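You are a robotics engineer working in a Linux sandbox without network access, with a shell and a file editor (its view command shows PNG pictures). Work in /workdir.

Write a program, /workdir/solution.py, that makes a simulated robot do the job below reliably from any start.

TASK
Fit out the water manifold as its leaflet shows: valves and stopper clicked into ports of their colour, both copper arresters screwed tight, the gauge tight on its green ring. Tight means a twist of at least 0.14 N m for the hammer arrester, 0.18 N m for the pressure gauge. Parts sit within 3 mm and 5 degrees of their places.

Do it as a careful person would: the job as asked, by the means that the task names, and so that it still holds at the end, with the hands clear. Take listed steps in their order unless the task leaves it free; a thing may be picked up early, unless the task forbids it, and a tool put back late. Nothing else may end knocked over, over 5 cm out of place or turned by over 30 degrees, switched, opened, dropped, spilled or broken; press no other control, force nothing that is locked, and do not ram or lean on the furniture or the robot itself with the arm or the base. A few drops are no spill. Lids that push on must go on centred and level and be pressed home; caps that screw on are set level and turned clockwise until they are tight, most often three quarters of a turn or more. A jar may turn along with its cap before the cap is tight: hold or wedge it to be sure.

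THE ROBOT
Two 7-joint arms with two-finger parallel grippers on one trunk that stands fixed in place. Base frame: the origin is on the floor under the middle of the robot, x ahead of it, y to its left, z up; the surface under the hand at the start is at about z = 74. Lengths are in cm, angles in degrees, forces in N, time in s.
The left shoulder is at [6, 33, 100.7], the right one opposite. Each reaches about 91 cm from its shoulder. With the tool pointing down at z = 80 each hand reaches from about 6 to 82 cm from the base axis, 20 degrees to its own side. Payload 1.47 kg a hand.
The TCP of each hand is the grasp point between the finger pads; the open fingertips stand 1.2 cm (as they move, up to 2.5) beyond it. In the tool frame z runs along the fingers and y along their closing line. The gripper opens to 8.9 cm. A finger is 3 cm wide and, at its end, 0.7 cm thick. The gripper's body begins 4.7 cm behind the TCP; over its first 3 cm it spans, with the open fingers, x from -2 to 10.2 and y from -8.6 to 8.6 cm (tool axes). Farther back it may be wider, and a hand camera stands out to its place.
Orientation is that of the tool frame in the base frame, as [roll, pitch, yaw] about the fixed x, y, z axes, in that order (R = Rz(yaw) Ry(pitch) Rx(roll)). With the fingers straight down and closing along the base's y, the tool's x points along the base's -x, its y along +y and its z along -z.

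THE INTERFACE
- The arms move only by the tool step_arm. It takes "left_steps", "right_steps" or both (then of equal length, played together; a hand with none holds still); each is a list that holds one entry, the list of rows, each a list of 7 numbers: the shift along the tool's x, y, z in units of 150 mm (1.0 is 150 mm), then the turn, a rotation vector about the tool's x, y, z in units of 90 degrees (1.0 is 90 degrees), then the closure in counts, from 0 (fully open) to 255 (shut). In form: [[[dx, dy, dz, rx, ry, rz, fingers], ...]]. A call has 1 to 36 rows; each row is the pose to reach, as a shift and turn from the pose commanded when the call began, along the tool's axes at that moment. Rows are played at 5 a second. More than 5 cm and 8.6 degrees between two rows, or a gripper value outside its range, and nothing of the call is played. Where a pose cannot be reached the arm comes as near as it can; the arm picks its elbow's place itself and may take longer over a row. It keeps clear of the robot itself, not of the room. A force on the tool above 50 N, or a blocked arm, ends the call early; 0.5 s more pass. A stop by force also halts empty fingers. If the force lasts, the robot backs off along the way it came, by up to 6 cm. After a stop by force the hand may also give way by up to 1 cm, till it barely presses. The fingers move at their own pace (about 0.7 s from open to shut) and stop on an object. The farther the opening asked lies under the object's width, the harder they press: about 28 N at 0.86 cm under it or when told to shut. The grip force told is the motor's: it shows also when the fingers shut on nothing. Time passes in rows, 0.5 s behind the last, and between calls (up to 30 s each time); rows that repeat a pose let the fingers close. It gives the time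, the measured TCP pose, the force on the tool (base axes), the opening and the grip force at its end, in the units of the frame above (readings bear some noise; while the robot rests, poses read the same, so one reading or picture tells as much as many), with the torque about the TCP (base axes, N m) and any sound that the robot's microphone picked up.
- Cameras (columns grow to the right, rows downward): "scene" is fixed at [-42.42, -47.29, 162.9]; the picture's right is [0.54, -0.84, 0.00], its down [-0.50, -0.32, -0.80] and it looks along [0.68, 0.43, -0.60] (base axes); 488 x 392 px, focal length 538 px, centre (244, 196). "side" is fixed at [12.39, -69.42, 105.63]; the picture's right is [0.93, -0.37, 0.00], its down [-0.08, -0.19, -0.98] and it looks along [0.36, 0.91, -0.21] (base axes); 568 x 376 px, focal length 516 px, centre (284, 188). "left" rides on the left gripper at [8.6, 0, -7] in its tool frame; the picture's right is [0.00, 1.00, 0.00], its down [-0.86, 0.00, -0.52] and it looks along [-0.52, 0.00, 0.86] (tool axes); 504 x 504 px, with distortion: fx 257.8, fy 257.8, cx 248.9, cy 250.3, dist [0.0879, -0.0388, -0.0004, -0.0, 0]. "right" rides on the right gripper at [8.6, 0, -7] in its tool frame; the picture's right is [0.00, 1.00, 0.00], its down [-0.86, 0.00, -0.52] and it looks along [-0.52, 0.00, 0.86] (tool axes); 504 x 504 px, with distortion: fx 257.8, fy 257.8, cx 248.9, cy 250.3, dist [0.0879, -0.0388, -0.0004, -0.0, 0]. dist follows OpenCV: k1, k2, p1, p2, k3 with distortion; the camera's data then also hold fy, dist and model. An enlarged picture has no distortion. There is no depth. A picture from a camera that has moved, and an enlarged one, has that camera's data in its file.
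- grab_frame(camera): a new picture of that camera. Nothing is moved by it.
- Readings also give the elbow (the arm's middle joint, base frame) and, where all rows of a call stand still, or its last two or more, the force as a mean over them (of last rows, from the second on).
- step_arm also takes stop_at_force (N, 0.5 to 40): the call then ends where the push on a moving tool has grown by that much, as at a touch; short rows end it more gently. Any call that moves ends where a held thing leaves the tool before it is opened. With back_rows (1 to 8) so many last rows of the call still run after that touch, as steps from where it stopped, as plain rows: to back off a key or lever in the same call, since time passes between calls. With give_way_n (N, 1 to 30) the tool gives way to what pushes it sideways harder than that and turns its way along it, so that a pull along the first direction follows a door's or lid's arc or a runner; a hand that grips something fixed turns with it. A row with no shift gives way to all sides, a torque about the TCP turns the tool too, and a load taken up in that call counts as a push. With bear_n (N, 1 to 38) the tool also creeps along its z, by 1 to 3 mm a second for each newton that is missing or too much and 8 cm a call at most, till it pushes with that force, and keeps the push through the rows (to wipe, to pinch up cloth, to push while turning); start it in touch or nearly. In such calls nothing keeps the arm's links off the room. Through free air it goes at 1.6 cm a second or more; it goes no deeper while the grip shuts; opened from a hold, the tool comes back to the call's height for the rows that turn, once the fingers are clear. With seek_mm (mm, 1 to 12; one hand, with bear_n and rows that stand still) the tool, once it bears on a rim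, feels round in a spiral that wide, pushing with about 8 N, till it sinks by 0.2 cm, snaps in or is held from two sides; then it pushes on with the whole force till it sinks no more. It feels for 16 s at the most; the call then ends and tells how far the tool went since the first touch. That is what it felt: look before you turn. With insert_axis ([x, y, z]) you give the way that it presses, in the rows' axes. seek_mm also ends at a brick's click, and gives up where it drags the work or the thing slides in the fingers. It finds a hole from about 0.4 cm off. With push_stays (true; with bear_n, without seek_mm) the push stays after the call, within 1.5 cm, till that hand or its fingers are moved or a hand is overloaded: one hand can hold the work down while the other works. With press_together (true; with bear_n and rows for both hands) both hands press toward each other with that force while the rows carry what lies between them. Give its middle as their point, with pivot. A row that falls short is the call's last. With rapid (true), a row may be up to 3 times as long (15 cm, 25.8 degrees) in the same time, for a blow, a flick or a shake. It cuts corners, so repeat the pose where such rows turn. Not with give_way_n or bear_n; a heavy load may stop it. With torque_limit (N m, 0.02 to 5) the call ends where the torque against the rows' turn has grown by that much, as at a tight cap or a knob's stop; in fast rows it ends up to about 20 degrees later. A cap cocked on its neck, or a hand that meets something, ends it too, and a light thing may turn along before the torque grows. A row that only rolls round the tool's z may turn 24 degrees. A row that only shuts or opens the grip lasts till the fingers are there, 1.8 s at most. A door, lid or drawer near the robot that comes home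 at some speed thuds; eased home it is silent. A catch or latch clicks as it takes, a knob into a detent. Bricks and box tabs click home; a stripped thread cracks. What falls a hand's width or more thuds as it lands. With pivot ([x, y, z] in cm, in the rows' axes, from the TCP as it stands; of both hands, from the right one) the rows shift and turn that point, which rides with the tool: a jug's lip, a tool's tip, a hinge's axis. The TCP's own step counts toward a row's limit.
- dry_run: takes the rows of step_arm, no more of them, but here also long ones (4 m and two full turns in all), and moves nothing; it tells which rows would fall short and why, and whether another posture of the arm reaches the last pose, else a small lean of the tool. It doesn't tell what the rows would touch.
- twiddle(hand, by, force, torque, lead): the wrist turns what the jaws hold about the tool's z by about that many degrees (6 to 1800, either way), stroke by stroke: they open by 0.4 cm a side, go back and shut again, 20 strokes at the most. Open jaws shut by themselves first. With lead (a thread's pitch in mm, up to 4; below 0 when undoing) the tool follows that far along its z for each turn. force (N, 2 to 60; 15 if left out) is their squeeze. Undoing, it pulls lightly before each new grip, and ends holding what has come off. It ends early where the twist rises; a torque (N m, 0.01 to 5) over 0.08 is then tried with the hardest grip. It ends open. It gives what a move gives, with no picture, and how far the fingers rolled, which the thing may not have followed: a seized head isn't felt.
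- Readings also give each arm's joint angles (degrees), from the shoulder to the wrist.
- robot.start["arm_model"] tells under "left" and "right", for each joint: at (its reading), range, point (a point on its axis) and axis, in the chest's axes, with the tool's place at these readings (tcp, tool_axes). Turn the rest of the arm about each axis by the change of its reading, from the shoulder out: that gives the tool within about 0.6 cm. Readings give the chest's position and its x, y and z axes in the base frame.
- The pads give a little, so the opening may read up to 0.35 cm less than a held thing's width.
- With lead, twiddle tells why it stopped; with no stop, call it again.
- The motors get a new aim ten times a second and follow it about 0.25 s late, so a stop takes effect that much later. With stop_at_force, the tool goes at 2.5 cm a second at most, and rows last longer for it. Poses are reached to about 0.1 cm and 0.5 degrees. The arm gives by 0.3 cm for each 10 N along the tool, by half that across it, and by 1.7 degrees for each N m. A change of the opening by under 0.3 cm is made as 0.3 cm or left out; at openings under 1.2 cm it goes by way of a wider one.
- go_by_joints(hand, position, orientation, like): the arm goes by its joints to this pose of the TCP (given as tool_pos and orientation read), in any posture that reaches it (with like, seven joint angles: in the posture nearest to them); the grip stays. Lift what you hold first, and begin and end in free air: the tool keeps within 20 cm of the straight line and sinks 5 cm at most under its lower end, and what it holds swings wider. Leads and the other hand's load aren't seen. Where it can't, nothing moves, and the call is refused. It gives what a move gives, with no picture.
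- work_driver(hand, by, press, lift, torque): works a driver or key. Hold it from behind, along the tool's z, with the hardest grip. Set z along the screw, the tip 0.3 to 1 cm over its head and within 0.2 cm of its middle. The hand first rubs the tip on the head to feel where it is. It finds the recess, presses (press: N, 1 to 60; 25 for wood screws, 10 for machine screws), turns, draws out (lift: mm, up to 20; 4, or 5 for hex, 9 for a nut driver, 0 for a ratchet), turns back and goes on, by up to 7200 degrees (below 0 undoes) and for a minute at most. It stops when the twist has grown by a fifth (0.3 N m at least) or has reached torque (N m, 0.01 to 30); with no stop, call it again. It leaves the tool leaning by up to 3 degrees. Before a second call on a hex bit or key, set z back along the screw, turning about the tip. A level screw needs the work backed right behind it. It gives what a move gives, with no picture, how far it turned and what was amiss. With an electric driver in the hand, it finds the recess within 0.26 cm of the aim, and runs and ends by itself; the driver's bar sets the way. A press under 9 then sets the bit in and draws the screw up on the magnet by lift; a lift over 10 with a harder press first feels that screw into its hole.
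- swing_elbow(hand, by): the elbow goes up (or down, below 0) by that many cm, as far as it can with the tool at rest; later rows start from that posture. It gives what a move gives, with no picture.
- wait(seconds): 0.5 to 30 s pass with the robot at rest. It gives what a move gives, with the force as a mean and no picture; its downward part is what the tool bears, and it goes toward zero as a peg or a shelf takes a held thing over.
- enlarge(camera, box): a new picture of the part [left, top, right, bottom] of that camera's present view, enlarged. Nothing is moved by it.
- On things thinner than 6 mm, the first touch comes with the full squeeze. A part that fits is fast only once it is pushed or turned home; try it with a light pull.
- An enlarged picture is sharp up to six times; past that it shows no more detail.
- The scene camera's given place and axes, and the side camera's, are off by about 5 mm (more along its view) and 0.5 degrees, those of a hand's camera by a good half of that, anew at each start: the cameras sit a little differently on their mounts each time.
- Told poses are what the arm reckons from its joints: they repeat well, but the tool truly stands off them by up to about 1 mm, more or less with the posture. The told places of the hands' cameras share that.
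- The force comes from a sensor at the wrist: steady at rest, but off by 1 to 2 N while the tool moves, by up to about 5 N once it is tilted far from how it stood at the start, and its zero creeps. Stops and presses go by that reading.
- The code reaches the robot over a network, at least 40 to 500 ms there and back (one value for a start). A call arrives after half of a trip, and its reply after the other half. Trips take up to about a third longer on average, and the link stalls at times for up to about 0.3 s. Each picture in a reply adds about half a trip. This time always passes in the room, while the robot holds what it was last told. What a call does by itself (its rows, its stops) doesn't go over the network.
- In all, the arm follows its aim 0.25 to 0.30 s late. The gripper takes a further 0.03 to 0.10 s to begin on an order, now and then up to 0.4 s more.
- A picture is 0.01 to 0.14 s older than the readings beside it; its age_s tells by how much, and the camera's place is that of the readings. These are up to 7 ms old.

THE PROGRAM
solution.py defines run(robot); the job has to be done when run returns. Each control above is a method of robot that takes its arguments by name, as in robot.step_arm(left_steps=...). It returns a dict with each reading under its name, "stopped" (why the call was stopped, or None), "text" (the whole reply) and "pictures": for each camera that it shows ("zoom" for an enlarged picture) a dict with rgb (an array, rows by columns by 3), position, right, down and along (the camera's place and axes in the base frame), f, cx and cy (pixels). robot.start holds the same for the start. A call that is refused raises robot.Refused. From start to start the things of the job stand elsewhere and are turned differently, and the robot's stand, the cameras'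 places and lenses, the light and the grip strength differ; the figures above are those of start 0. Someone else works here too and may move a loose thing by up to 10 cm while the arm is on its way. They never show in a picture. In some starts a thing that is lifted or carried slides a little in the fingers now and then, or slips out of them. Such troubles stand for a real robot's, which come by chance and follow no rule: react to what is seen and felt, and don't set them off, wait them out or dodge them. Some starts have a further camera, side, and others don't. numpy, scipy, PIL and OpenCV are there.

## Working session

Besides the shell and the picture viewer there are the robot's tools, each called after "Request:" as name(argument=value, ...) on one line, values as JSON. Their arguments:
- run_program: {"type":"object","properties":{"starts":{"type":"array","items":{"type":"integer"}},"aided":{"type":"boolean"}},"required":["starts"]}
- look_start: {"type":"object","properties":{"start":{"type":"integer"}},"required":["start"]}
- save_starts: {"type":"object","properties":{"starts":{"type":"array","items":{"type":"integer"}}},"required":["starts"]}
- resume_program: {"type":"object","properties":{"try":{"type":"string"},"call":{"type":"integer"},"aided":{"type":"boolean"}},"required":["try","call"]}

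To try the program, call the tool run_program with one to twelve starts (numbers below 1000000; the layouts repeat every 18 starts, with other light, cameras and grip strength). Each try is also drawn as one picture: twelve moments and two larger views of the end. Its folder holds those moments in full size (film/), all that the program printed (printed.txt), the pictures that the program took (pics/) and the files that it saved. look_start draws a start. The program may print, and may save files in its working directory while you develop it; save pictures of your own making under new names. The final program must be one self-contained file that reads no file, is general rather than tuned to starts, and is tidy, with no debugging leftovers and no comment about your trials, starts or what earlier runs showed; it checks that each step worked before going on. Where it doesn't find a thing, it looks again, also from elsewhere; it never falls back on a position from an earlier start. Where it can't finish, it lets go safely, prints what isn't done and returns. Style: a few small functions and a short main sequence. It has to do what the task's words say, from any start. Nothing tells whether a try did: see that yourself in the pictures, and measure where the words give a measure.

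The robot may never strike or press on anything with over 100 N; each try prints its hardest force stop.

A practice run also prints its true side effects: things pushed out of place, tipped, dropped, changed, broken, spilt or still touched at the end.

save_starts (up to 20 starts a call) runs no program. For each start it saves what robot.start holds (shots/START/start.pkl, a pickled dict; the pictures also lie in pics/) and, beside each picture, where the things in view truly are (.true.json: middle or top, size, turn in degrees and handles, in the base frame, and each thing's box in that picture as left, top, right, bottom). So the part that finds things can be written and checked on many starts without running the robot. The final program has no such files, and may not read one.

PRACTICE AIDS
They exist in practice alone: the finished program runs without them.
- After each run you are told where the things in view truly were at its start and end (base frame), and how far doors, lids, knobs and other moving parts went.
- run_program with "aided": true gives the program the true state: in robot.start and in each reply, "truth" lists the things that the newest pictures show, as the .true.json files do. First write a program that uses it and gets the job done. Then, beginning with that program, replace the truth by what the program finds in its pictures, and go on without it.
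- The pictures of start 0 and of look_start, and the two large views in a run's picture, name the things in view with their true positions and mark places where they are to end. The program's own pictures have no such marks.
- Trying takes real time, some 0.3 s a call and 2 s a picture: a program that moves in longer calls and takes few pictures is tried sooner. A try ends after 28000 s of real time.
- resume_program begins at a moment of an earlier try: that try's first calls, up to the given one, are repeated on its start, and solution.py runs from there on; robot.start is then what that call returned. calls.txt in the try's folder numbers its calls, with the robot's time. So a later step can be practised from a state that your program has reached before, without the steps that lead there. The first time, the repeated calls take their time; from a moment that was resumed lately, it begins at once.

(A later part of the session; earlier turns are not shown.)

```bash
cd /workdir; cat src/b_arm.py
```

```text
# ---------------------------------------------------------------- the arms

class Chain:
    """The kinematics of one arm, for many postures (degrees) at once."""

    def __init__(self, start, side):
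        model, chest = start["arm_model"][side], np.array(start["chest axes"]).T
        self.rest, self.limits = np.array(model["at"]), np.array(model["range"]).T
        self.points = model["point"] @ chest.T + start["chest position"]
        self.axes = unit(model["axis"] @ chest.T)
        self.tcp = chest @ model["tcp"] + start["chest position"]
        self.tool = chest @ np.transpose(model["tool_axes"])
        self.shoulder = self.points[0]

    def forward(self, q):
        """The tool's place and axes, and each joint's place and axis."""
        turn, shift, points, axes = np.tile(np.eye(3), (len(q), 1, 1)), 0, [], []
        for point, axis, angle in zip(self.points, self.axes, np.radians(q - self.rest).T):
            points.append(turn @ point + shift)
            axes.append(turn @ axis)
            turn = turn @ Rotation.from_rotvec(np.outer(angle, axis)).as_matrix()
            shift = points[-1] - turn @ point
        return turn @ self.tcp + shift, turn @ self.tool, np.stack(points, 1), np.stack(axes, 1)

    def inverse(self, place, axes, seed, rounds=14):
        """Postures near the seeds, with their third joint kept, and whether they reach."""
        q, free = np.array(seed, float), [0, 1, 3, 4, 5, 6]
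        for _ in range(rounds):
            tcp, tool, points, spins = self.forward(q)
            error = np.hstack([(place - tcp) / 30, np.cross(tool, axes, axis=1).sum(2) / 2])
            jacobian = np.concatenate([np.cross(spins, tcp[:, None] - points) / 30, spins], 2)[:, free]
            normal = jacobian @ jacobian.transpose(0, 2, 1) + 1e-3 * np.eye(6)
            step = np.degrees(np.linalg.solve(normal, jacobian @ error[..., None])[..., 0])
            q[:, free] += step / np.maximum(1, np.abs(step).max(1, keepdims=True) / 35)
            q[:, 6] = (q[:, 6] + 180) % 360 - 180
        inside = ((q > self.limits[0] + 5) & (q < self.limits[1] - 5)).all(1) & (q[:, 3] > 25)
        return q, inside & (np.abs(error).max(1) < 0.003) & ((tool * axes).sum((1, 2)) > 2.9)

    def seeds(self, place, axes, swivel, bend):
        """Rough elbow-up postures for these poses."""
        wrist = place - 25 * axes[..., 2] - self.shoulder
        q = np.tile([0, 10, swivel, 100, 0, bend, 0.0], (len(place), 1))
        q[:, 0] = bearing(wrist) * self.axes[0, 2] - swivel
        tool = self.forward(q)[1]
        roll = bearing(np.einsum("nij,ni->nj", tool, axes[..., 0]))
        q[:, 6] = roll * np.sign(self.axes[6] @ self.tool[:, 2])
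        return q

    def limb(self, q):
        """Middles of balls that cover the arm from the elbow on. The last one is the TCP."""
        tcp, tool, points, axes = self.forward(q)
        elbow, wrist = points[:, 3], points[:, 4]
        bend = wrist + axes[:, 4] * ((elbow - wrist) * axes[:, 4]).sum(1, keepdims=True)
        balls = [points[:, 2], (wrist + 3 * bend) / 4, points[:, 6], points[:, 6] - 10 * tool[..., 2]]
        for side in (-4, 4):
            balls += [elbow + side * axes[:, 3] / 2, wrist + side * axes[:, 5], (2 * wrist + bend) / 3 + side * axes[:, 5]]
        return np.stack(balls + [tcp], 1)


class Arm:
    """One arm with its hand and camera."""

    def __init__(self, robot, side, bench):
        self.robot, self.side, self.bench = robot, side, bench
        self.chain = Chain(robot.start, side)
        self.note(robot.start)
        self.other, self.held, self.opening, self.home = None, None, OPEN, self.q
        self.lens = robot.start["pictures"][side]
        self.eye = (self.lens["position"] - self.place) @ self.axes
        self.eye_axes = self.axes.T @ np.column_stack([self.lens[k] for k in ("right", "down", "along")])
        self.eye_error, self.bench_colour = np.zeros(6), None

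    def note(self, reply, aim=None):
        """Takes the readings, and keeps the commanded pose that later rows start from."""
        read = lambda name: np.array(reply[f"{self.side}_{name}"], float)
        self.place, self.q, self.width = read("tool_pos"), read("joint angles"), read("width")
        self.axes = Rotation.from_euler("xyz", read("orientation"), degrees=True).as_matrix()
        self.force, self.torque = read("force"), read("ft_torque")
        self.stopped, self.heard = reply["stopped"], str(reply.get("heard") or "")
        self.aim = (self.place, self.axes) if aim is None or self.stopped else aim

    def move(self, place=None, axes=None, opening=None, pace=2.5, turn=8.0, rest=0, **options):
        """A straight move. Returns whether it ran to its end."""
        from_place, from_axes = self.aim
        place, axes = from_place if place is None else place, from_axes if axes is None else axes
        self.opening = self.opening if opening is None else opening
        shift = (place - from_place) @ from_axes
        spin = Rotation.from_matrix(from_axes.T @ axes).as_rotvec(degrees=True)
        count = int(np.clip(np.ceil(max(np.linalg.norm(shift) / pace, np.linalg.norm(spin) / turn)), 1, 30))
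        closure = int(round(255 * (1 - self.opening / OPEN)))
        rows = [[*(shift * k / 15).tolist(), *(spin * k / 90).tolist(), closure]
                for k in np.minimum(np.arange(1, count + rest + 1) / count, 1)]
        reply = self.robot.step_arm(**{f"{self.side}_steps": [rows]}, **options)
        self.note(reply, None if "bear_n" in options else (place, axes))
        return not self.stopped

    def limb_room(self, q, beside):
        """How far the arm keeps from the room, and from the other arm in the posture beside."""
        limb = self.chain.limb(q)
        apart = np.linalg.norm(limb[:, :, None] - self.other.chain.limb(beside[None]), axis=-1).min((1, 2))
        return np.minimum(self.bench.room_gap(limb[:, :-1]).min(1) - LIMB_RADIUS, apart - 16)

    def room(self, q, opening=None):
        """How far the hand and its load keep from everything, up to 4; less than 0 if the arm is too near something."""
        place, axes = self.chain.forward(q)[:2]
        fingers, body = hand_points(opening or self.width)
        hand = placed(np.vstack([fingers[::4], body] + ([self.held.hull()] if self.held else [])), place, axes)
        return np.minimum(self.limb_room(q, self.other.q) + 4, self.bench.gap(hand, cap=4))

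    def postures(self, place, axes, lift=0.0):
        """For each pose, the best posture at lift above it, and its cost: infinite where none will do."""
        best, cost = np.zeros((len(place), 7)), np.full(len(place), np.inf)
        for swivel, bend in ((0, 50), (35, 50), (-35, 50), (0, -45)) if len(place) else ():
            low, reached = self.chain.inverse(place, axes, self.chain.seeds(place, axes, swivel, bend))
            high, lifted = self.chain.inverse(place + lift * UP, axes, low, 6)
            room = np.minimum(*(self.limb_room(q, self.other.home) for q in (low, high)))
            worst = np.maximum(np.abs(low), np.abs(high))
            strain = abs(swivel) + 10 * np.maximum(3 - room, 0) + np.maximum(worst[:, 4] - 70, 0)
            strain += 2 * np.maximum(worst[:, 6] - 150, 0) + 2 * np.maximum(np.abs(low[:, 3] - 105) - 55, 0)
            better = reached & lifted & (np.abs(high - low).max(1) < 50) & (room > 0) & (strain < cost)
            best[better], cost[better] = high[better], strain[better]
        return best, cost

    def detour(self, starts, ends, margin):
        """The tool's way between postures; infinite where it sags or has less room than margin asks for at its place."""
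        starts, ends = np.broadcast_arrays(starts, ends)
        path = np.linspace(starts, ends, 17, axis=1)
        tcp = self.chain.forward(path.reshape(-1, 7))[0].reshape(len(path), -1, 3)
        stray = np.linalg.norm(tcp - np.linspace(tcp[:, 0], tcp[:, -1], 17, axis=1), axis=2).max(1)
        good = (stray < 14) & (tcp[:, :, 2].min(1) > tcp[:, [0, -1], 2].min(1) - 3.5)
        if good.any():
            good[good] = (self.room(path[good].reshape(-1, 7)).reshape(-1, 17) > margin(tcp[good])).all(1)
        length = np.linalg.norm(np.diff(tcp, axis=1), axis=2).sum(1) + np.abs(ends - starts).max(1) / 10
        return np.where(good, length, np.inf)

    def route(self, goal):
        """Postures that lead to the goal, with more room to spare the farther they are from both ends."""
        ends = np.array([self.q, goal])
        places, room = self.chain.forward(ends)[0], np.minimum(self.room(ends) - 0.3, 2)
        margin = lambda tcp: np.minimum((room + 0.15 * np.linalg.norm(tcp[..., None, :] - places, axis=-1)).min(-1), 3.5)
        if np.isfinite(self.detour(ends[:1], ends[1:], margin)[0]):
            return [goal]
        noise = np.random.default_rng(0).normal(size=(80, 7)) * [0.7, 1, 0.5, 1, 1, 1, 1]
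        for stops, spread in product((1, 2), (8, 16, 32)):
            vias = [np.clip(q + spread * noise, *self.chain.limits * 0.96) for q in np.linspace(*ends, stops + 2)[1:-1]]
            length = sum(self.detour(a, b, margin) for a, b in zip([ends[:1], *vias], [*vias, ends[1:]]))
            if np.isfinite(length.min()):
                return [via[length.argmin()] for via in vias] + [goal]
        raise Trouble("no clear way for the arm")

    def go(self, q, halvings=3):
        """One leg by the joints. Where the robot refuses it, it is gone in halves."""
        place, axes = (v[0] for v in self.chain.forward(q[None])[:2])
        angles = Rotation.from_matrix(axes).as_euler("xyz", degrees=True)
        try:
            reply = self.robot.go_by_joints(hand=self.side, position=place.tolist(), orientation=angles.tolist(), like=q.tolist())
            self.note(reply, (place, axes))
        except self.robot.Refused:
            if halvings:
                self.go((self.q + q) / 2, halvings - 1)
                self.go(q, halvings - 1)
            else:
                self.move(place, axes, stop_at_force=15)
        self.check_hold()
        if self.stopped:
            raise Trouble(self.stopped)

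    def travel(self, goal, alone=True):
        """Goes to a posture by a clear way; alone sends the other arm home first."""
        if alone:
            self.other.park()
        for q in self.route(goal) if np.abs(goal - self.q).max() > 5 else ():
            self.go(q)

    def check_hold(self):
        if self.held and self.width < 0.4:
            name, self.held = self.held.kind.name, None
            raise Trouble(f"the {name} slipped out of the fingers")

    def choose_home(self):
        """Picks a posture folded up in front of the shoulder."""
        ahead, yaw = grid((20, 24, 28), (0, 30, -30)).T
        place = self.chain.shoulder * [1, 1, 0] + ahead[:, None] * level(0) + (BENCH_Z + 44) * UP
        q, cost = self.postures(place, hand_axes(yaw, 0))
        if np.isfinite(cost.min()):
            self.home = q[np.argmin(cost + ahead + np.abs(yaw))]

    def parked(self):
        return np.linalg.norm(self.chain.forward(self.home[None])[0] - self.place) < 2

    def park(self):
        if not self.parked():
            self.travel(self.home, alone=False)

    def lower(self, place, axes=None, force=6):
        """Goes straight there, by feel. Returns how far above it the hand stays."""
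        self.move(place, axes, pace=1, stop_at_force=force)
        self.check_hold()
        return self.place[2] - place[2]

    def bear(self, force):
        """Pushes down harder and harder, up to that force or a click, giving way to side forces that would jam a part."""
        zero = self.force
        for _ in range(18):
            self.move(self.aim[0] + GIVE * (self.force - zero) - 0.15 * UP)
            if self.force[2] - zero[2] > force or "snap" in self.heard:
                break

    def tighten(self, twist, slack):
        """Turns the hand clockwise degree by degree, up to this twist over slack. Returns the most that it held at rest."""
        most = 0
        for _ in range(14):
            self.move(axes=turned(-1) @ self.aim[1])
            most = max(most, self.torque[2] - slack)
            if most > twist:
                break
        return most

    def comes_free(self):
        """Lifts the hand a little, by feel. Returns whether nothing held it back."""
        return self.move(self.aim[0] + 2 * UP, stop_at_force=12)

    def rise(self, by):
        self.move(self.aim[0] + by * UP)
        self.check_hold()

    def picture(self, target, radius):
        """An enlarged picture round the target from where the hand is."""
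        local = ((target - self.place) @ self.axes - self.eye) @ self.eye_axes
        centre = self.lens["f"] * local[:2] / local[2] + [self.lens["cx"], self.lens["cy"]]
        size = np.array(self.lens["rgb"].shape[1::-1])
        half = int(np.clip(self.lens["f"] * radius / local[2], 42, size.min() / 2))
        centre = np.clip(centre.astype(int), half, size - half)
        box = [*(centre - half).tolist(), *(centre + half).tolist()]
        return View(self.robot.enlarge(camera=self.side, box=box)["pictures"]["zoom"], self.bench_colour, self.eye_error)

    def viewpoints(self, target, distance, slants, row):
        """Postures that show the target about this row of the picture: their costs, lines of sight and turns of the hand."""
        around, slant, yaw, tilt = grid(range(0, 360, 30), slants, range(0, 360, 30), range(-45, 61, 15)).T
        sight, axes = hand_axes(around, slant)[..., 2], hand_axes(yaw, tilt)
        local = np.einsum("ni,nij->nj", sight, axes) @ self.eye_axes
        framed = (np.abs(local[:, :2] - [0, row] * local[:, 2:]) < [0.4, 0.16] * local[:, 2:]).all(1)
        sight, axes, slant, yaw = sight[framed], axes[framed], slant[framed], yaw[framed]
        q, cost = self.postures(target - distance * sight - axes @ self.eye, axes)
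        return q, np.where(self.room(q, OPEN) < 3.9, np.inf, cost + 3 * slant), sight, yaw

    def view_from(self, q, cost, target, radius):
        """A picture from the best of these postures, and which one that was."""
        best = np.argmin(cost + np.abs(q - self.q).max(1))
        if not np.isfinite(cost[best]):
            raise Trouble("no place to look from")
        self.travel(q[best], alone=False)
        if self.opening != OPEN:
            self.move(opening=OPEN)
        return self.picture(target, radius), best

    def look(self, target, radius, count=2, turning=0.0):
        """Pictures of the target from different sides; turning asks for different turns of the hand too."""
        self.other.park()
        q, cost, sight, yaw = self.viewpoints(target, max(2.3 * radius, 24), (18, 30), -0.35)
        views = []
        for _ in range(count):
            view, best = self.view_from(q, cost, target, radius)
            views.append(view)
            parallax = np.degrees(np.linalg.norm(sight - sight[best], axis=1))
            cost += 12 * np.maximum(33 - parallax, 0) + turning * np.maximum(level(yaw) @ level(yaw[best]), 0)
        return views

    def look_across(self, target, radius):
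        """A picture of what the other hand holds: past its fingers, and across its own camera's line of sight."""
        holder = self.other
        q, cost, sight, _ = self.viewpoints(target, 38, (30, 45, 60, 75), 0.1)
        sight, points = sight @ holder.axes, (holder.held.hull() + holder.held.head) / 2
        to_finger = (holder.width / 2 + 0.4 + points[:, 1] * np.sign(sight[:, 1:2])) / np.maximum(np.abs(sight[:, 1:2]), 0.01)
        x, _, z = np.moveaxis(points - to_finger[..., None] * sight[:, None], -1, 0)
        shown = ((np.abs(x) > PAD_HALF + 0.4) | (z > FINGERTIP + 0.4)).mean(1) * (sight[:, 2] < 0.5)
        parallax = np.linalg.norm(np.cross(sight, unit(holder.held.head - holder.eye)), axis=1)
        return self.view_from(q, cost / 3 + 800 * (1 - (0.2 + 0.8 * shown) * parallax), target, radius)[0]
```

```bash
cd /workdir; cat src/f_run.py
```

```text
# ---------------------------------------------------------------- looking round

def nearest(arms, target, parked=0):
    """The arms in the order of their nearness to the target; a parked one counts as that much farther."""
    return sorted(arms, key=lambda arm: np.linalg.norm(arm.chain.shoulder - target) + parked * arm.parked())


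def look(arms, target, radius, count=2):
    for arm in nearest(arms, target, parked=20):
        with suppress(Trouble):
            return arm.look(target, radius, count)
    raise Trouble("no place to look from")


def locate(arms):
    """Finds the manifold roughly, from where the hands are or with them tilted."""
    robot, bench, views = arms[0].robot, arms[0].bench, []
    for tilt in (0, 20, -40):
        for arm in arms:
            if tilt:
                arm.move(axes=arm.axes @ Rotation.from_euler("y", tilt, degrees=True).as_matrix(), stop_at_force=10)
            box = [0, 0, *arm.lens["rgb"].shape[1::-1]]
            views.append(View(robot.enlarge(camera=arm.side, box=box)["pictures"]["zoom"]))
        if find_manifold(views, bench):
            return
    raise Trouble("the manifold was not found")


def measure(arms):
    """Measures the manifold's place, by touch and by sight, and calibrates the cameras on it."""
    bench, views = arms[0].bench, {}
    for arm in nearest(arms, bench.origin)[::-1]:
        views[arm] = arm.look(bench.origin + 3 * UP, 15, 4, turning=300)
    every = sum(views.values(), [])
    find_manifold(every, bench)
    port = bench.place(PORTS[0] * [1, 1, 0] + PORT_TOP * UP)
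    bench.origin[2] += press(arms, port, 3) - port[2]
    calibrate(views, bench)
    for arm in arms:
        arm.bench_colour = bench_colour(views[arm], bench)


def tiles(bench, near):
    """The middles of pictures that cover the bench, the nearest first."""
    centres = bench.place(grid(range(-21, 8, 14), range(-42, 29, 14), [1.3]))
    return sorted(centres, key=lambda centre: np.linalg.norm((centre - near) * [1.8, 1, 0]))


def survey(arms):
    """Looks over the bench until all parts and the block are found."""
    bench, every = arms[0].bench, []
    for centre in tiles(bench, bench.place(np.array([-15, 0, 0])))[:12]:
        if bench.missing():
            with suppress(Trouble):
                every += look(arms, centre, 12.5)
                take_stock(every[-2:], bench, centre, 10.5)
    find_block(every, bench)


def look_closely(arms, part, thorough=False):
    """The part as it lies now, or None if it isn't there."""
    bench, centre = arms[0].bench, part.at(part.kind.length / 2)
    take_stock(look(arms, centre, 7, 2 + thorough), bench, centre, 6, thorough)
    here = [other for other in bench.loose if np.linalg.norm(other.at(other.kind.length / 2) - centre) < 2.5]
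    sure = [other for other in here if other.score > SURE - 0.05 * thorough]
    bench.loose = [other for other in bench.loose if other in sure or other not in here and other is not part]
    return max((other for other in sure if other.kind is part.kind), key=lambda other: other.score, default=None)


def find(arms, kind, near):
    """A loose part of this kind, seen from close by. The search spreads out from near."""
    bench = arms[0].bench
    doubt = lambda part: sum(np.linalg.norm(way.place - part.head) < 4 for way in bench.failures) - part.score
    for thorough in (False, True):
        for centre in [near * [1, 1, 0] + (bench.origin[2] + 1.3) * UP] + tiles(bench, near):
            for _ in range(4):
                known = min((part for part in bench.loose if part.kind is kind), key=doubt, default=None)
                if known and (part := look_closely(arms, known, thorough)):
                    return part
                centre = known.head if known and known.score > SURE else centre
            with suppress(Trouble):
                take_stock(look(arms, centre, 12.5, 2 + thorough), bench, centre, 10.5, thorough)
    raise Defeat(f"no {kind.name} was found")


def shows_on_seat(arms, goal):
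    """Whether two pictures show the part lying level on its seat."""
    views = look(arms, goal.head, 6)
    seen = best_fit(goal.kind, np.r_[goal.head, goal.axis][None], views, lambda heads, axes: 0.1 * (1 - axes[:, 2]))
    return seen.score > HINT and np.abs(seen.head - goal.head).max() < 0.4


# ---------------------------------------------------------------- handling

def hover(way, opening=None):
    """Brings the hand over the way's pose."""
    if opening is not None:
        way.arm.move(opening=opening)
    way.arm.travel(way.posture)


def press(arms, point, force):
    """Presses on the point from above with shut fingers. Returns the height at which they bear on it."""
    yaw, tilt = grid(YAWS[::2], range(-30, 31, 15)).T
    above = point + np.outer(0.4 + PAD_HALF * np.abs(np.sin(np.radians(tilt))), UP)
    way = cheapest(ways_to(arms, above, hand_axes(yaw, tilt), FINGERTIP * UP[None], 0, None, 10 * np.abs(tilt)[:, None]))
    if way is None:
        raise Trouble("no way to press there")
    arm = way.arm
    hover(way, 0)
    arm.lower(way.place - 1.6 * UP, way.axes, force=3)
    if arm.stopped:
        arm.bear(force)
    height = placed(hand_points(0)[0], arm.place, arm.axes)[:, 2].min()
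    arm.rise(LIFT)
    return height


def pick(way, part):
    arm, bench = way.arm, way.arm.bench
    hover(way, way.opening)
    doubted = any(np.linalg.norm(other.place - way.place) < 3 for other in bench.failures)
    bench.failures.append(way)
    if not doubted and not sight_again(arm, part):
        raise Trouble(f"the {part.kind.name} is not where it was")
    if arm.lower(way.place, way.axes) > 0.3:
        raise Trouble(f"the fingers met something at the {part.kind.name}")
    arm.move(opening=0)
    if not -0.9 < arm.width - way.width < 0.4:
        raise Trouble(f"the {part.kind.name} was not gripped well")
    if not arm.comes_free():
        raise Trouble(f"the {part.kind.name} did not come free")
    bench.failures.pop()
    bench.loose.remove(part)
    arm.held = part.pinched(way.place, way.axes)
    arm.rise(LIFT - 2)


def let_go(arm, opening):
    arm.held = None
    arm.move(opening=opening)
    arm.rise(LIFT)


def lay_down(arms, arm):
    """Puts the held part on a free place of the bench."""
    way = cheapest(layings(arm, nearest(arms, arm.bench.origin)[0]))
    if way is None:
        raise Trouble(f"no place to put the {arm.held.kind.name} down")
    hover(way)
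    arm.lower(way.place, way.axes, force=4)
    arm.bench.loose.append(arm.held.moved(arm.place, arm.axes))
    let_go(arm, way.opening)


def hover_over_seat(arm, goal, stay):
    """Brings the held part over its seat; stay weighs keeping the arm's posture."""
    ways = seatings(arm, arm.held, arm.width, goal)
    way = cheapest(way._replace(cost=way.cost + stay * np.abs(way.posture - arm.q).max()) for way in ways)
    if way is None:
        raise Trouble(f"the {goal.kind.name} can't be seated from this grip")
    hover(way)
    return way


def feel_in(arm, way, goal):
    """Lowers the held part onto its seat, and feels for the hole if it stops short. Returns whether it went in."""
    short = arm.lower(way.place - PROUD * UP, way.axes, force=4)
    if goal.kind.entry - 0.6 < short < goal.kind.entry + 1:
        arm.move(rest=1, bear_n=8, seek_mm=5, insert_axis=(-UP @ way.axes).tolist())
        arm.check_hold()
    tip = arm.held.moved(arm.place, arm.axes).at(0) - goal.at(0)
    return -0.7 < tip[2] < max(goal.kind.entry - 0.5, 0.85) and np.hypot(*tip[:2]) < 0.9


def insert(arm, goal):
    """Sets the held part into its port or onto its stud, and lets go."""
    for _ in range(2):
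        hover_over_seat(arm, goal, 0.1)
        with suppress(Trouble):
            sight_held(arm)
        way = hover_over_seat(arm, goal, 1)
        if feel_in(arm, way, goal) or not arm.comes_free():
            return let_go(arm, way.opening)
        arm.bench.failures.append(way)
        arm.rise(LIFT - 3)
    raise Trouble(f"the {goal.kind.name} did not go in")


def screw(arms, goal):
    """Turns the part clockwise, stroke by stroke, until it is tight. Returns False if it isn't there."""
    way, arc = strokes(arms, goal)
    arm, kind = way.arm, goal.kind
    hover(way, way.opening)
    if arm.lower(way.place, way.axes) > 0.3:
        raise Trouble(f"the fingers met something at the {kind.name}")
    snug, pace = False, 20 if way.axes[2, 2] < -0.999 else 8
    for _ in range(int(6 * 360 / arc)):
        slack = arm.torque[2]
        arm.move(opening=0)
        if abs(arm.width - way.width) > 0.45:
            return False
        if snug:
            twist = arm.tighten(1.4 * kind.twist, slack)
            snug = twist > 0.08
        else:
            twist, snug = 0, not arm.move(way.place - 0.12 * UP, turned(-arc) @ way.axes, turn=pace, torque_limit=0.1)
        arm.move(opening=way.opening)
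        if twist > 1.15 * kind.twist:
            arm.rise(LIFT)
            return True
        arm.move(way.place, way.axes, turn=pace)
    raise Trouble(f"the {kind.name} did not get tight")


# ---------------------------------------------------------------- the job

def fetch(arms, goal, near):
    """Takes a part for this seat so that it can go there, laying it or its neighbours anew where need be."""
    bench = arms[0].bench
    for _ in range(5):
        part = find(arms, goal.kind, near)
        ways, near = grips(arms, part), part.head
        if way := direct_grip(ways, part, goal):
            pick(way, part)
            return way.arm
        for other in [] if ways else sorted(bench.loose, key=lambda other: np.linalg.norm(other.head - near)):
            if other is not part and np.linalg.norm(other.head - near) < 9 and grips(arms, other):
                part = look_closely(arms, other)
                ways = grips(arms, part) if part else []
                break
        if not ways:
            bench.failures.append(Way(0, None, near, np.eye(3), 0, 0, None))
            raise Trouble(f"there is no way to grip the {goal.kind.name}")
        way = min(ways, key=lambda way: way.cost + 500 * max(abs(way.axes[:, 2] @ part.axis) - 0.75, 0))
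        pick(way, part)
        lay_down(arms, way.arm)
    raise Trouble(f"the {goal.kind.name} can't be taken the right way round")


def fasten(arms, goal):
    """Makes the part on this seat fast. Returns False if it has to be fetched anew."""
    top = goal.at(goal.kind.length)
    if goal.kind is RING:
        return shows_on_seat(arms, goal)
    if goal.kind.twist and not screw(arms, goal):
        return False
    excess = press(arms, top, 3 if goal.kind.twist else 35) - top[2]
    if goal.kind.twist and excess > 0.25:
        raise Trouble(f"the {goal.kind.name} is not screwed down")
    return abs(excess) < 0.25


def clear_hands(arms):
    """Brings the hands up from the work, empty."""
    for arm in arms:
        if not arm.held and arm.opening == 0 and arm.width > 0.4:
            arm.move(opening=min(arm.width + 0.8, OPEN))
        if arm.place[2] < BENCH_Z + 20 and arm.room(arm.q[None])[0] < 3:
            arm.rise(LIFT)
        if arm.held:
            lay_down(arms, arm)


def fit(arms, kind, seat):
    """Fits one part, trying anew after each mishap."""
    bench = arms[0].bench
    goal, worker = Part(kind, bench.place(seat) + kind.middle * UP, UP), arms[0]
    for attempt in range(8):
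        try:
            near = worker.place
            clear_hands(arms)
            if goal not in bench.fitted:
                worker = fetch(arms, goal, near)
                insert(worker, goal)
                bench.fitted.append(goal)
            if fasten(arms, goal):
                return bench.failures.clear()
            bench.loose.append(bench.fitted.pop())
            raise Trouble("it is not home")
        except (Trouble, worker.robot.Refused) as trouble:
            print(f"{kind.name}, attempt {attempt + 1}: {trouble}")
    bench.fitted = [part for part in bench.fitted if part is not goal]
    raise Defeat(f"the {kind.name} could not be fitted")


def run(robot):
    bench = Bench()
    arms = [Arm(robot, side, bench) for side in ("left", "right")]
    arms[0].other, arms[1].other = arms[::-1]
    bench.columns = [Solid(arm.chain.shoulder + 8 * UP, 0, (0, 0), 7.5) for arm in arms]
    try:
        locate(arms)
        for arm in arms:
            arm.choose_home()
        measure(arms)
        survey(arms)
        for kind, seat in LEAFLET:
            fit(arms, kind, seat)
    except (Defeat, Trouble, robot.Refused) as trouble:
        print(f"Stopped: {trouble}. Not fitted:", ", ".join(kind.name for kind, _ in LEAFLET[len(bench.fitted):]))
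    with suppress(Trouble, robot.Refused):
        clear_hands(arms)
        for arm in arms:
            arm.park()
```

```bash
cd /workdir; cat src/c_see.py src/d_parts.py
```

```text
# ---------------------------------------------------------------- pictures

TINTS = {"red": (0.97, 0.06), "blue": (-0.45, 0.67), "green": (-0.68, -0.31), "brass": (0.15, -0.75),
         "copper": (0.38, -0.32), "wood": (0.09, -0.15), "pale": (-0.08, 0.125)}


def blur(image, sigma):
    return cv2.GaussianBlur(image, (0, 0), sigma)


def chroma(rgb):
    """Red and blue against green, as logarithms: these hardly change with shade."""
    log = np.log(blur(rgb.astype(np.float32), 1.2) + 4)
    return log[..., ::2] - log[..., 1:2]


def balanced(rgb, bench_colour):
    """Each pixel's colour against that of the bench nearby, and whether it is bright enough to tell."""
    colour, bright = chroma(rgb) - np.float32(bench_colour), np.clip(rgb.max(2) / np.float32(20) - 1, 0, 1)
    benchlike = (bright * np.exp(-(colour ** 2).sum(2) / 0.01))[..., None]
    wide = lambda image: cv2.resize(blur(image[::8, ::8], 10), rgb.shape[1::-1]).reshape(image.shape)
    return colour - wide(colour * benchlike) / (wide(benchlike) + 0.02), bright


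def tint_map(tint, colour, bright):
    """How much each pixel shows this tint."""
    a, b = TINTS[tint]
    size = float(np.hypot(a, b))
    along, across = np.moveaxis(colour @ np.float32([[a, -b], [b, a]]) / size ** 2, 2, 0)
    strength = np.clip(4 * along - 1.3, 0, 1) * np.clip(6 - 2 * along, 0, 1)
    return bright * strength * np.exp(-(across / (0.35 * np.maximum(along, 0.1) + 0.03 / size)) ** 2)


def edge_map(rgb):
    """Thin edges, each with its normal as a vector of twice the angle."""
    log = blur(np.log(rgb.astype(np.float32) + 25), 1.4)
    across, down = (cv2.Sobel(log, cv2.CV_32F, *order) * 1000 for order in ((1, 0), (0, 1)))
    noise = max(np.median(np.hypot(across, down).max(2)), 22)
    thin = cv2.Canny(across.astype(np.int16), down.astype(np.int16), 2 * noise, 3.2 * noise, L2gradient=True) > 0
    normal = np.dstack([(across ** 2 - down ** 2).sum(2), 2 * (across * down).sum(2)])
    return thin[..., None] * normal / (np.linalg.norm(normal, axis=2, keepdims=True) + 1e-6)


class View:
    """A picture, its camera, and the tints and edges that it shows."""

    def __init__(self, picture, bench_colour=None, error=np.zeros(6)):
        self.rgb, self.f, self.centre = picture["rgb"], picture["f"], np.array([picture["cx"], picture["cy"]])
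        self.told = np.array(picture["position"]), np.column_stack([picture[k] for k in ("right", "down", "along")])
        self.correct(error)
        if bench_colour is None:
            bench_colour = np.median(chroma(self.rgb)[self.rgb.max(2) >= np.median(self.rgb.max(2))], axis=0)
        self.colours, self.edges, self.blurred = balanced(self.rgb, bench_colour), edge_map(self.rgb), {}

    def correct(self, error):
        """Shifts and turns the camera from its told place by the error of its mount."""
        place, axes = self.told
        self.eye, self.axes = place + axes @ error[:3], axes @ Rotation.from_rotvec(error[3:], degrees=True).as_matrix()

    def pixels(self, points):
        local = (points - self.eye) @ self.axes
        return self.f * local[..., :2] / np.maximum(local[..., 2:], 0.1) + self.centre - 0.5

    def sigma(self, size, point):
        """About how many pixels this size takes at that point."""
        return 1.2 * 2 ** max(round(np.log2(size * self.f / np.linalg.norm(point - self.eye) / 1.2)), 0)

    def read(self, name, sigma, pixels, outside=0.0):
        """A tint, or the edges, blurred by sigma, at these pixels."""
        if (name, sigma) not in self.blurred:
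            image = self.edges * np.float32(2.5 * sigma) if name == "edges" else tint_map(name, *self.colours)
            self.blurred[name, sigma] = blur(image, sigma)
        where = pixels.reshape(-1, pixels.shape[-2], 2).astype(np.float32)
        values = cv2.remap(self.blurred[name, sigma], where, None, cv2.INTER_LINEAR, borderValue=[outside] * 2)
        return values.reshape(pixels.shape[:-1] + values.shape[2:])

    def edge_match(self, pixels, runs, sigma):
        """How well edges at these pixels go along these runs, from -1 to 1."""
        x, y = np.moveaxis(runs, -1, 0)
        normal = self.read("edges", sigma, pixels)
        return np.clip((normal[..., 0] * (y * y - x * x) - normal[..., 1] * 2 * x * y) / (x * x + y * y + 1e-9), -1, 1)


def climb(score, poses, shift, swing, slacks, count=48):
    """Improves each pose (a place and a direction) by a shrinking random search."""
    rng, spread = np.random.default_rng(0), np.diag([shift] * 3 + [swing] * 3) ** 2 * np.ones((len(poses), 1, 1))
    for slack in slacks:
        steps = rng.normal(size=(len(poses), count, 6)) @ np.linalg.cholesky(spread + 1e-7 * np.eye(6)).transpose(0, 2, 1)
        tries = poses[:, None] + steps
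        tries[..., 3:] = unit(tries[..., 3:])
        order = np.argsort(-score(tries.reshape(-1, 6), slack).reshape(-1, count))
        steps = np.take_along_axis(tries - poses[:, None], order[:, :count // 6, None], 1)
        poses, spread = poses + steps.mean(1), 0.6 * spread + 0.4 * steps.transpose(0, 2, 1) @ steps / (count // 6)
    return np.hstack([poses[:, :3], unit(poses[:, 3:])])


# ---------------------------------------------------------------- finding the manifold and the block

def find_pattern(views, pattern, floor):
    """Where on the bench a pattern of tinted spots shows best: its place, its bearing and its score."""
    plane = grid(np.arange(5, 100, 0.5), np.arange(-60, 65, 0.5), [floor]).reshape(190, 250, 3)
    seen = {}
    for tint, spots in pattern.items():
        reads = [view.read(tint, view.sigma(0.4, plane[90, 140]), view.pixels(plane + spots[0, 2] * UP)) for view in views]
        seen[tint] = np.sqrt(np.sort(reads, 0)[-2:].mean(0))
    best = (None, 0, 0)
    for yaw in range(-180, 180, 2):
        score = np.mean([np.roll(seen[tint], np.round(-2 * spot[:2]).astype(int), (0, 1))
                         for tint, spots in pattern.items() for spot in spots @ turned(yaw).T], 0)
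        if score.max() > best[2]:
            best = plane.reshape(-1, 3)[score.argmax()], yaw, score.max()
    return best


def find_manifold(views, bench):
    """Sets the bench's frame roughly from the pipes and studs. Returns whether they were seen."""
    origin, yaw, score = find_pattern(views, {**PIPES, "brass": STUDS + 0.3 * UP}, BENCH_Z)
    if score > 0.6:
        bench.origin, bench.yaw = origin, yaw
    return score > 0.6


def find_block(views, bench):
    """Finds the wooden block by its colour, and then exactly by the edges of its top."""
    (x, y), along = BLOCK_HALF, np.linspace(-0.95, 0.95, 24)
    spots = grid((0.7 - x, x - 0.7), np.linspace(0.7 - y, y - 0.7, 5), [BLOCK_TOP])
    place, yaw, score = find_pattern(views, {"wood": spots}, bench.origin[2])
    points = np.vstack([grid((-x, x), y * along, [0]), grid(x * along[::2], (-y, y), [0])])
    runs = np.repeat([[0, 0.01, 0], [0.01, 0, 0]], [48, 24], 0)

    def outline(poses, slack):
        total, axes = -50 * np.abs(poses[:, 2] - bench.origin[2] - BLOCK_TOP) ** 2 - poses[:, 5] ** 2, turned(bearing(poses[:, 3:]))
        for view in sorted(views, key=lambda view: np.linalg.norm(view.eye - place))[:8]:
            pixels = view.pixels(placed(points, poses[:, :3], axes))
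            ahead = view.pixels(placed(points + runs, poses[:, :3], axes))
            total = total + view.edge_match(pixels, ahead - pixels, view.sigma(slack, place)).mean(1)
        return total

    if score > 0.6:
        pose = climb(outline, np.r_[place + BLOCK_TOP * UP, level(yaw)][None], 0.3, 0.03, np.geomspace(0.3, 0.05, 16))[0]
        bench.block = [Solid(pose[:3], bearing(pose[3:]), BLOCK_HALF, 0)]


def sight_port(view, top, window):
    """The pixel at which the top of the port near there shows, and how clear it is."""
    points, runs = (np.vstack(v) for v in zip(circle(PORT_RADIUS, 0, 40), circle(BORE_RADIUS, 0, 24)))
    pixels = view.pixels(top + points)
    shifts = grid(*[np.linspace(-1, 1, 21) * window * view.f / np.linalg.norm(top - view.eye)] * 2)
    score = view.edge_match(pixels + shifts[:, None], view.pixels(top + points + 0.01 * runs) - pixels, 1.2).mean(1)
    return view.pixels(top) + shifts[score.argmax()], score.max()


def calibrate(views, bench):
    """Fits the manifold's frame, and the mounting error of each arm's camera, to the ports in that arm's views."""
    def apply(x):
        bench.origin[:2], bench.yaw = x[:2], x[2]
        for arm, error in zip(views, x[3:].reshape(-1, 6)):
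            arm.eye_error = error
            for view in views[arm]:
                view.correct(error)
        return bench.place(PORTS * [1, 1, 0] + PORT_TOP * UP)

    def misses(x):
        tops = apply(x)
        return np.concatenate([(view.pixels(tops[k]) - pixel) * 30 / view.f for view, k, pixel in sightings] + [0.05 * x[3:]])

    x = np.r_[bench.origin[:2], bench.yaw, np.zeros(6 * len(views))]
    for window in (1.0, 0.5, 0.2):
        found = [(view, k, *sight_port(view, top, window))
                 for k, top in enumerate(apply(x)) for group in views.values() for view in group]
        sightings = [(view, k, pixel) for view, k, pixel, score in found if score > 0.3]
        x = least_squares(misses, x, loss="cauchy", f_scale=window / 4).x
    if (np.abs(misses(x)[:2 * len(sightings)]).reshape(-1, 2).max(1) < 0.15).sum() < len(found) / 2:
        raise Trouble("the manifold's ports were not seen clearly")


def bench_colour(views, bench):
    """The colour of the bare bench round the manifold as these views show it."""
    spots = bench.place(np.vstack([grid((-10.5, 10.5), range(-20, 21, 4), [0]), grid(range(-8, 9, 4), (-20, 20), [0])]))
    samples = []
    for view in views:
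        pixels = view.pixels(spots)
        columns, rows = pixels[((pixels > 0) & (pixels < view.rgb.shape[1::-1])).all(1)].astype(int).T
        samples.append(chroma(view.rgb)[rows, columns])
    return np.median(np.vstack(samples), 0)


# ---------------------------------------------------------------- finding the parts

def in_sight(kind, points, toward):
    """Which of these points of a part no other bit of it hides from that direction."""
    probes = points[:, None] + np.arange(0.12, 8, 0.1)[:, None] * toward
    radial, height = np.hypot(probes[..., 0], probes[..., 1]), probes[..., 2]
    hidden = [(radial < radius - 0.04) & (radial > kind.bore + 0.04 * np.sign(kind.bore) - 1e-9)
              & (height > low + 0.01) & (height < top - 0.01) for radius, low, top, _ in kind.cylinders]
    return ~np.any(hidden, (0, 2))


def outlines(kind):
    """Points on a part's edges and faces, with their weights for each angle of view (in 5 degree steps from +z to +x)."""
    edges, faces = [], []
    for radius, low, top, tint in kind.cylinders:
        heights = np.linspace(low, top, 2 * int(np.ceil((top - low) / 0.4)) + 1)[1::2]
        edges += [(grid([0], (-radius, radius), heights), np.tile(UP, (2 * len(heights), 1)))]
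        for end, out in ((low, -UP), (top, UP)):
            if radius >= max([r for r, a, b, _ in kind.cylinders if end in (a, b)]):
                edges += [circle(r, end, int(12 * r)) for r in (radius, kind.bore) if r]
                faces += [(circle((max(kind.bore, 0.5 * radius) + radius) / 2, end, 6)[0], np.tile(out, (6, 1)), tint)]
        faces += [(rim, unit(rim * [1, 1, 0]), tint) for rim in (circle(radius, h, 6)[0] for h in heights[::2])]
    points, runs = (np.vstack(v) for v in zip(*edges))
    spots, normals = (np.vstack([face[k] for face in faces if face[2]]) for k in (0, 1))
    tints = np.concatenate([[tint] * len(spot) for spot, _, tint in faces if tint])
    towards = hand_axes(0, np.arange(180, -1, -5))[..., 2]
    edge_weights = np.array([in_sight(kind, points, t) * np.linalg.norm(np.cross(runs, t), axis=1) for t in towards])
    face_weights = np.array([in_sight(kind, spots, t) * np.maximum(normals @ t, 0) for t in towards])
    shares = lambda weights: weights / weights.sum(1, keepdims=True)
    return points - kind.middle * UP, runs, shares(edge_weights), spots - kind.middle * UP, tints, shares(face_weights)


def match(kind, heads, axes, views, slack):
    """How well a part of this kind at each of these poses explains the views, give or take slack."""
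    kind.outlines = kind.outlines or outlines(kind)
    points, runs, edge_weights, spots, tints, face_weights = kind.outlines
    total = 0
    for view in views:
        sigma = view.sigma(slack, heads[0])
        toward = unit(view.eye - heads)
        side = unit(np.cross(axes, toward) + 1e-9)
        frame = np.stack([np.cross(side, axes), side, axes], -1)
        angle = np.round(np.degrees(np.arccos(np.clip((axes * toward).sum(1), -1, 1))) / 5).astype(int)
        pixels = view.pixels(placed(points, heads, frame))
        along = view.pixels(placed(points + 0.01 * runs, heads, frame)) - pixels
        edge = (view.edge_match(pixels, along, sigma) * edge_weights[angle]).sum(1)
        pixels, weights = view.pixels(placed(spots, heads, frame)), face_weights[angle]
        colour = sum((view.read(t, sigma, pixels[:, tints == t]) * weights[:, tints == t]).sum(1) for t in set(tints))
        total = total + np.sqrt(np.maximum(edge + 0.1, 0) / 1.1 * colour)
    return total / len(views)


def underside(kind, heads, axes):
    """The height of the part's lowest point."""
    lean = np.sqrt(np.maximum(1 - axes[..., 2] ** 2, 0))
    return heads[..., 2] + np.min([(h - kind.middle) * axes[..., 2] - r * lean
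                                   for r, low, top, _ in kind.cylinders for h in (low, top)], 0)


def best_fit(kind, poses, views, penalty):
    """The best matching part near any of these poses."""
    score = lambda p, slack: match(kind, p[:, :3], p[:, 3:], views, slack) - penalty(p[:, :3], p[:, 3:])
    poses = climb(score, poses, 0.3, 0.2, np.geomspace(0.2, 0.07, 8))
    poses = climb(score, poses[np.argsort(-score(poses, 0.07))[:2]], 0.12, 0.08, np.geomspace(0.08, 0.04, 12))
    scores = score(poses, 0.06)
    head, axis = poses[scores.argmax()].reshape(2, 3)
    return Part(kind, head, -axis if kind is RING and axis[2] < 0 else axis, scores.max())


def guesses(kind, views, spot, floor):
    """For each way that a part can stand or lie, the best of many poses with its head near the spot."""
    rng, poses = np.random.default_rng(0), []
    for tilt, count in ((0, 60), (50, 200), (78, 300), (90, 300), (120, 150), (180, 60)):
        axes = -hand_axes(rng.uniform(0, 360, count), tilt)[..., 2]
        slide = rng.normal(size=(count, 1)) * (kind.length - kind.middle) / 3
        heads = spot + rng.normal(size=(count, 3)) * [0.25, 0.25, 0.5] + axes * slide
        heads[:, 2] += np.maximum(floor - underside(kind, heads, axes), 0)
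        scores = match(kind, heads, axes, views, 0.25)
        poses += [np.r_[heads[scores.argmax()], axes[scores.argmax()]]] * int(scores.max() > 0.4)
    return np.array(poses)


def search(kind, views, bench, centre, radius, thorough):
    """The loose parts of this kind that the views show round the centre."""
    floor, span = bench.origin[2], np.arange(-radius, radius, 0.4)
    heights = np.arange(min(kind.radius, kind.length - kind.middle), 7, 0.4)
    cells = (grid(span, span, heights) + [*centre[:2], floor]).reshape(len(span) ** 2, -1, 3)
    sigma = views[0].sigma(0.6 * kind.radius, centre)
    tinted = np.mean([np.sqrt(view.read(kind.tint, sigma, view.pixels(cells))) for view in views], 0) ** 2 - 0.005 * heights
    cells, tinted = cells[np.arange(len(cells)), tinted.argmax(1)], tinted.max(1)
    x, y, _ = bench.local(cells).T
    tinted[(x < FRONT_X - 1) | (y > WALL_Y) | (x > LEAFLET_X + 8)] = 0
    faint = kind.tint == "pale" and not thorough
    if faint:
        tinted[(np.abs(x) < 9) & (np.abs(y) < 18.5) | (x > LEAFLET_X)] = 0
    clear = lambda place, reach: tinted * (np.linalg.norm((cells - place)[:, :2], axis=1) > reach)
    for part in bench.fitted:
        tinted = clear(part.head, 1.5)

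    def unsupported(heads, axes):
        over, tilt = underside(kind, heads, axes) - floor, np.degrees(np.arccos(np.clip(axes[:, 2:], -1, 1)))
        askew = np.minimum(np.abs(tilt - [0, kind.lean, 90, 180]).min(1), 10)
        return 0.3 * np.maximum(-over, 0) + 0.12 * np.clip(over, 0, 2 if faint else 0.5) + 0.003 * askew

    parts = []
    for _ in range(20 if thorough else 8):
        if tinted.max() < 0.3:
            break
        spot = cells[tinted.argmax()]
        poses, tinted = guesses(kind, views, spot, floor), clear(spot, 1.5 * kind.radius)
        part = best_fit(kind, poses, views, unsupported) if len(poses) else None
        if part and part.score > HINT and bench.local(part.head)[1] < WALL_Y - 1:
            parts.append(part)
            for point in part.at(np.arange(0, kind.length, 0.5)):
                tinted = clear(point, kind.radius)
    return parts


def take_stock(views, bench, centre, radius, thorough=False):
    """Renews the list of loose parts from views that show the bench to this radius round the centre."""
    wanted = Counter(kind for kind, _ in LEAFLET) - Counter(part.kind for part in bench.fitted)
    seen = [part for kind in wanted for part in search(kind, views, bench, centre, radius, thorough)]
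    for view in views:
        view.blurred.clear()
    known = [part for part in bench.loose if np.hypot(*(part.head - centre)[:2]) > radius - 3.5]
    bench.loose = []
    for part in sorted(seen + known, key=lambda part: -part.score - 0.2 * (part.kind is GAUGE) - 0.08 * (part in seen)):
        if not any(part.crowds(other) or other.crowds(part) for other in bench.loose + bench.fitted):
            bench.loose.append(part)


def sight_again(arm, part):
    """Whether one more picture shows the part where it is thought to be."""
    strayed = lambda heads, axes: 0.6 * np.maximum(np.linalg.norm(np.hstack([heads - part.head, 2 * (axes - part.axis)]), axis=1) - 0.3, 0)
    view = arm.picture(part.at(part.kind.length / 2), 5.5)
    return best_fit(part.kind, np.r_[part.head, part.axis][None], [view], strayed).score > HINT


def sight_held(arm):
    """Measures how the part sits between the fingers, with the cameras of both hands."""
    held, jaws = arm.held.moved(arm.place, arm.axes), arm.axes[:, 1]
    swings = Rotation.from_rotvec(np.outer([0, 0, 0, 0, 0, 15, -15, 35, -35, 60, -60], jaws), degrees=True)
    shifts = np.zeros((len(swings), 3))
    shifts[1:5] = np.array([[0.6, 0, 0], [-0.6, 0, 0], [0, 0, 0.6], [0, 0, -0.6]]) @ arm.axes.T

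    def strayed(heads, axes):
        sideways = np.abs((heads - held.head) @ jaws) + 2 * np.abs((axes - held.axis) @ jaws)
        return 0.15 * sideways + 0.03 * np.linalg.norm(heads - held.head, axis=1) + 0.1 * np.linalg.norm(axes - held.axis, axis=1)

    frame = held.at(held.kind.length / 2), 2.5 + held.kind.length / 2
    views = [arm.other.look_across(*frame), arm.picture(*frame)]
    seen = best_fit(held.kind, np.hstack([held.head + shifts, swings.apply(held.axis)]), views, strayed)
    if seen.score > max(match(held.kind, held.head[None], held.axis[None], views, 0.1)[0] + 0.09, 0.35):
        arm.held = seen.pinched(arm.place, arm.axes)
```

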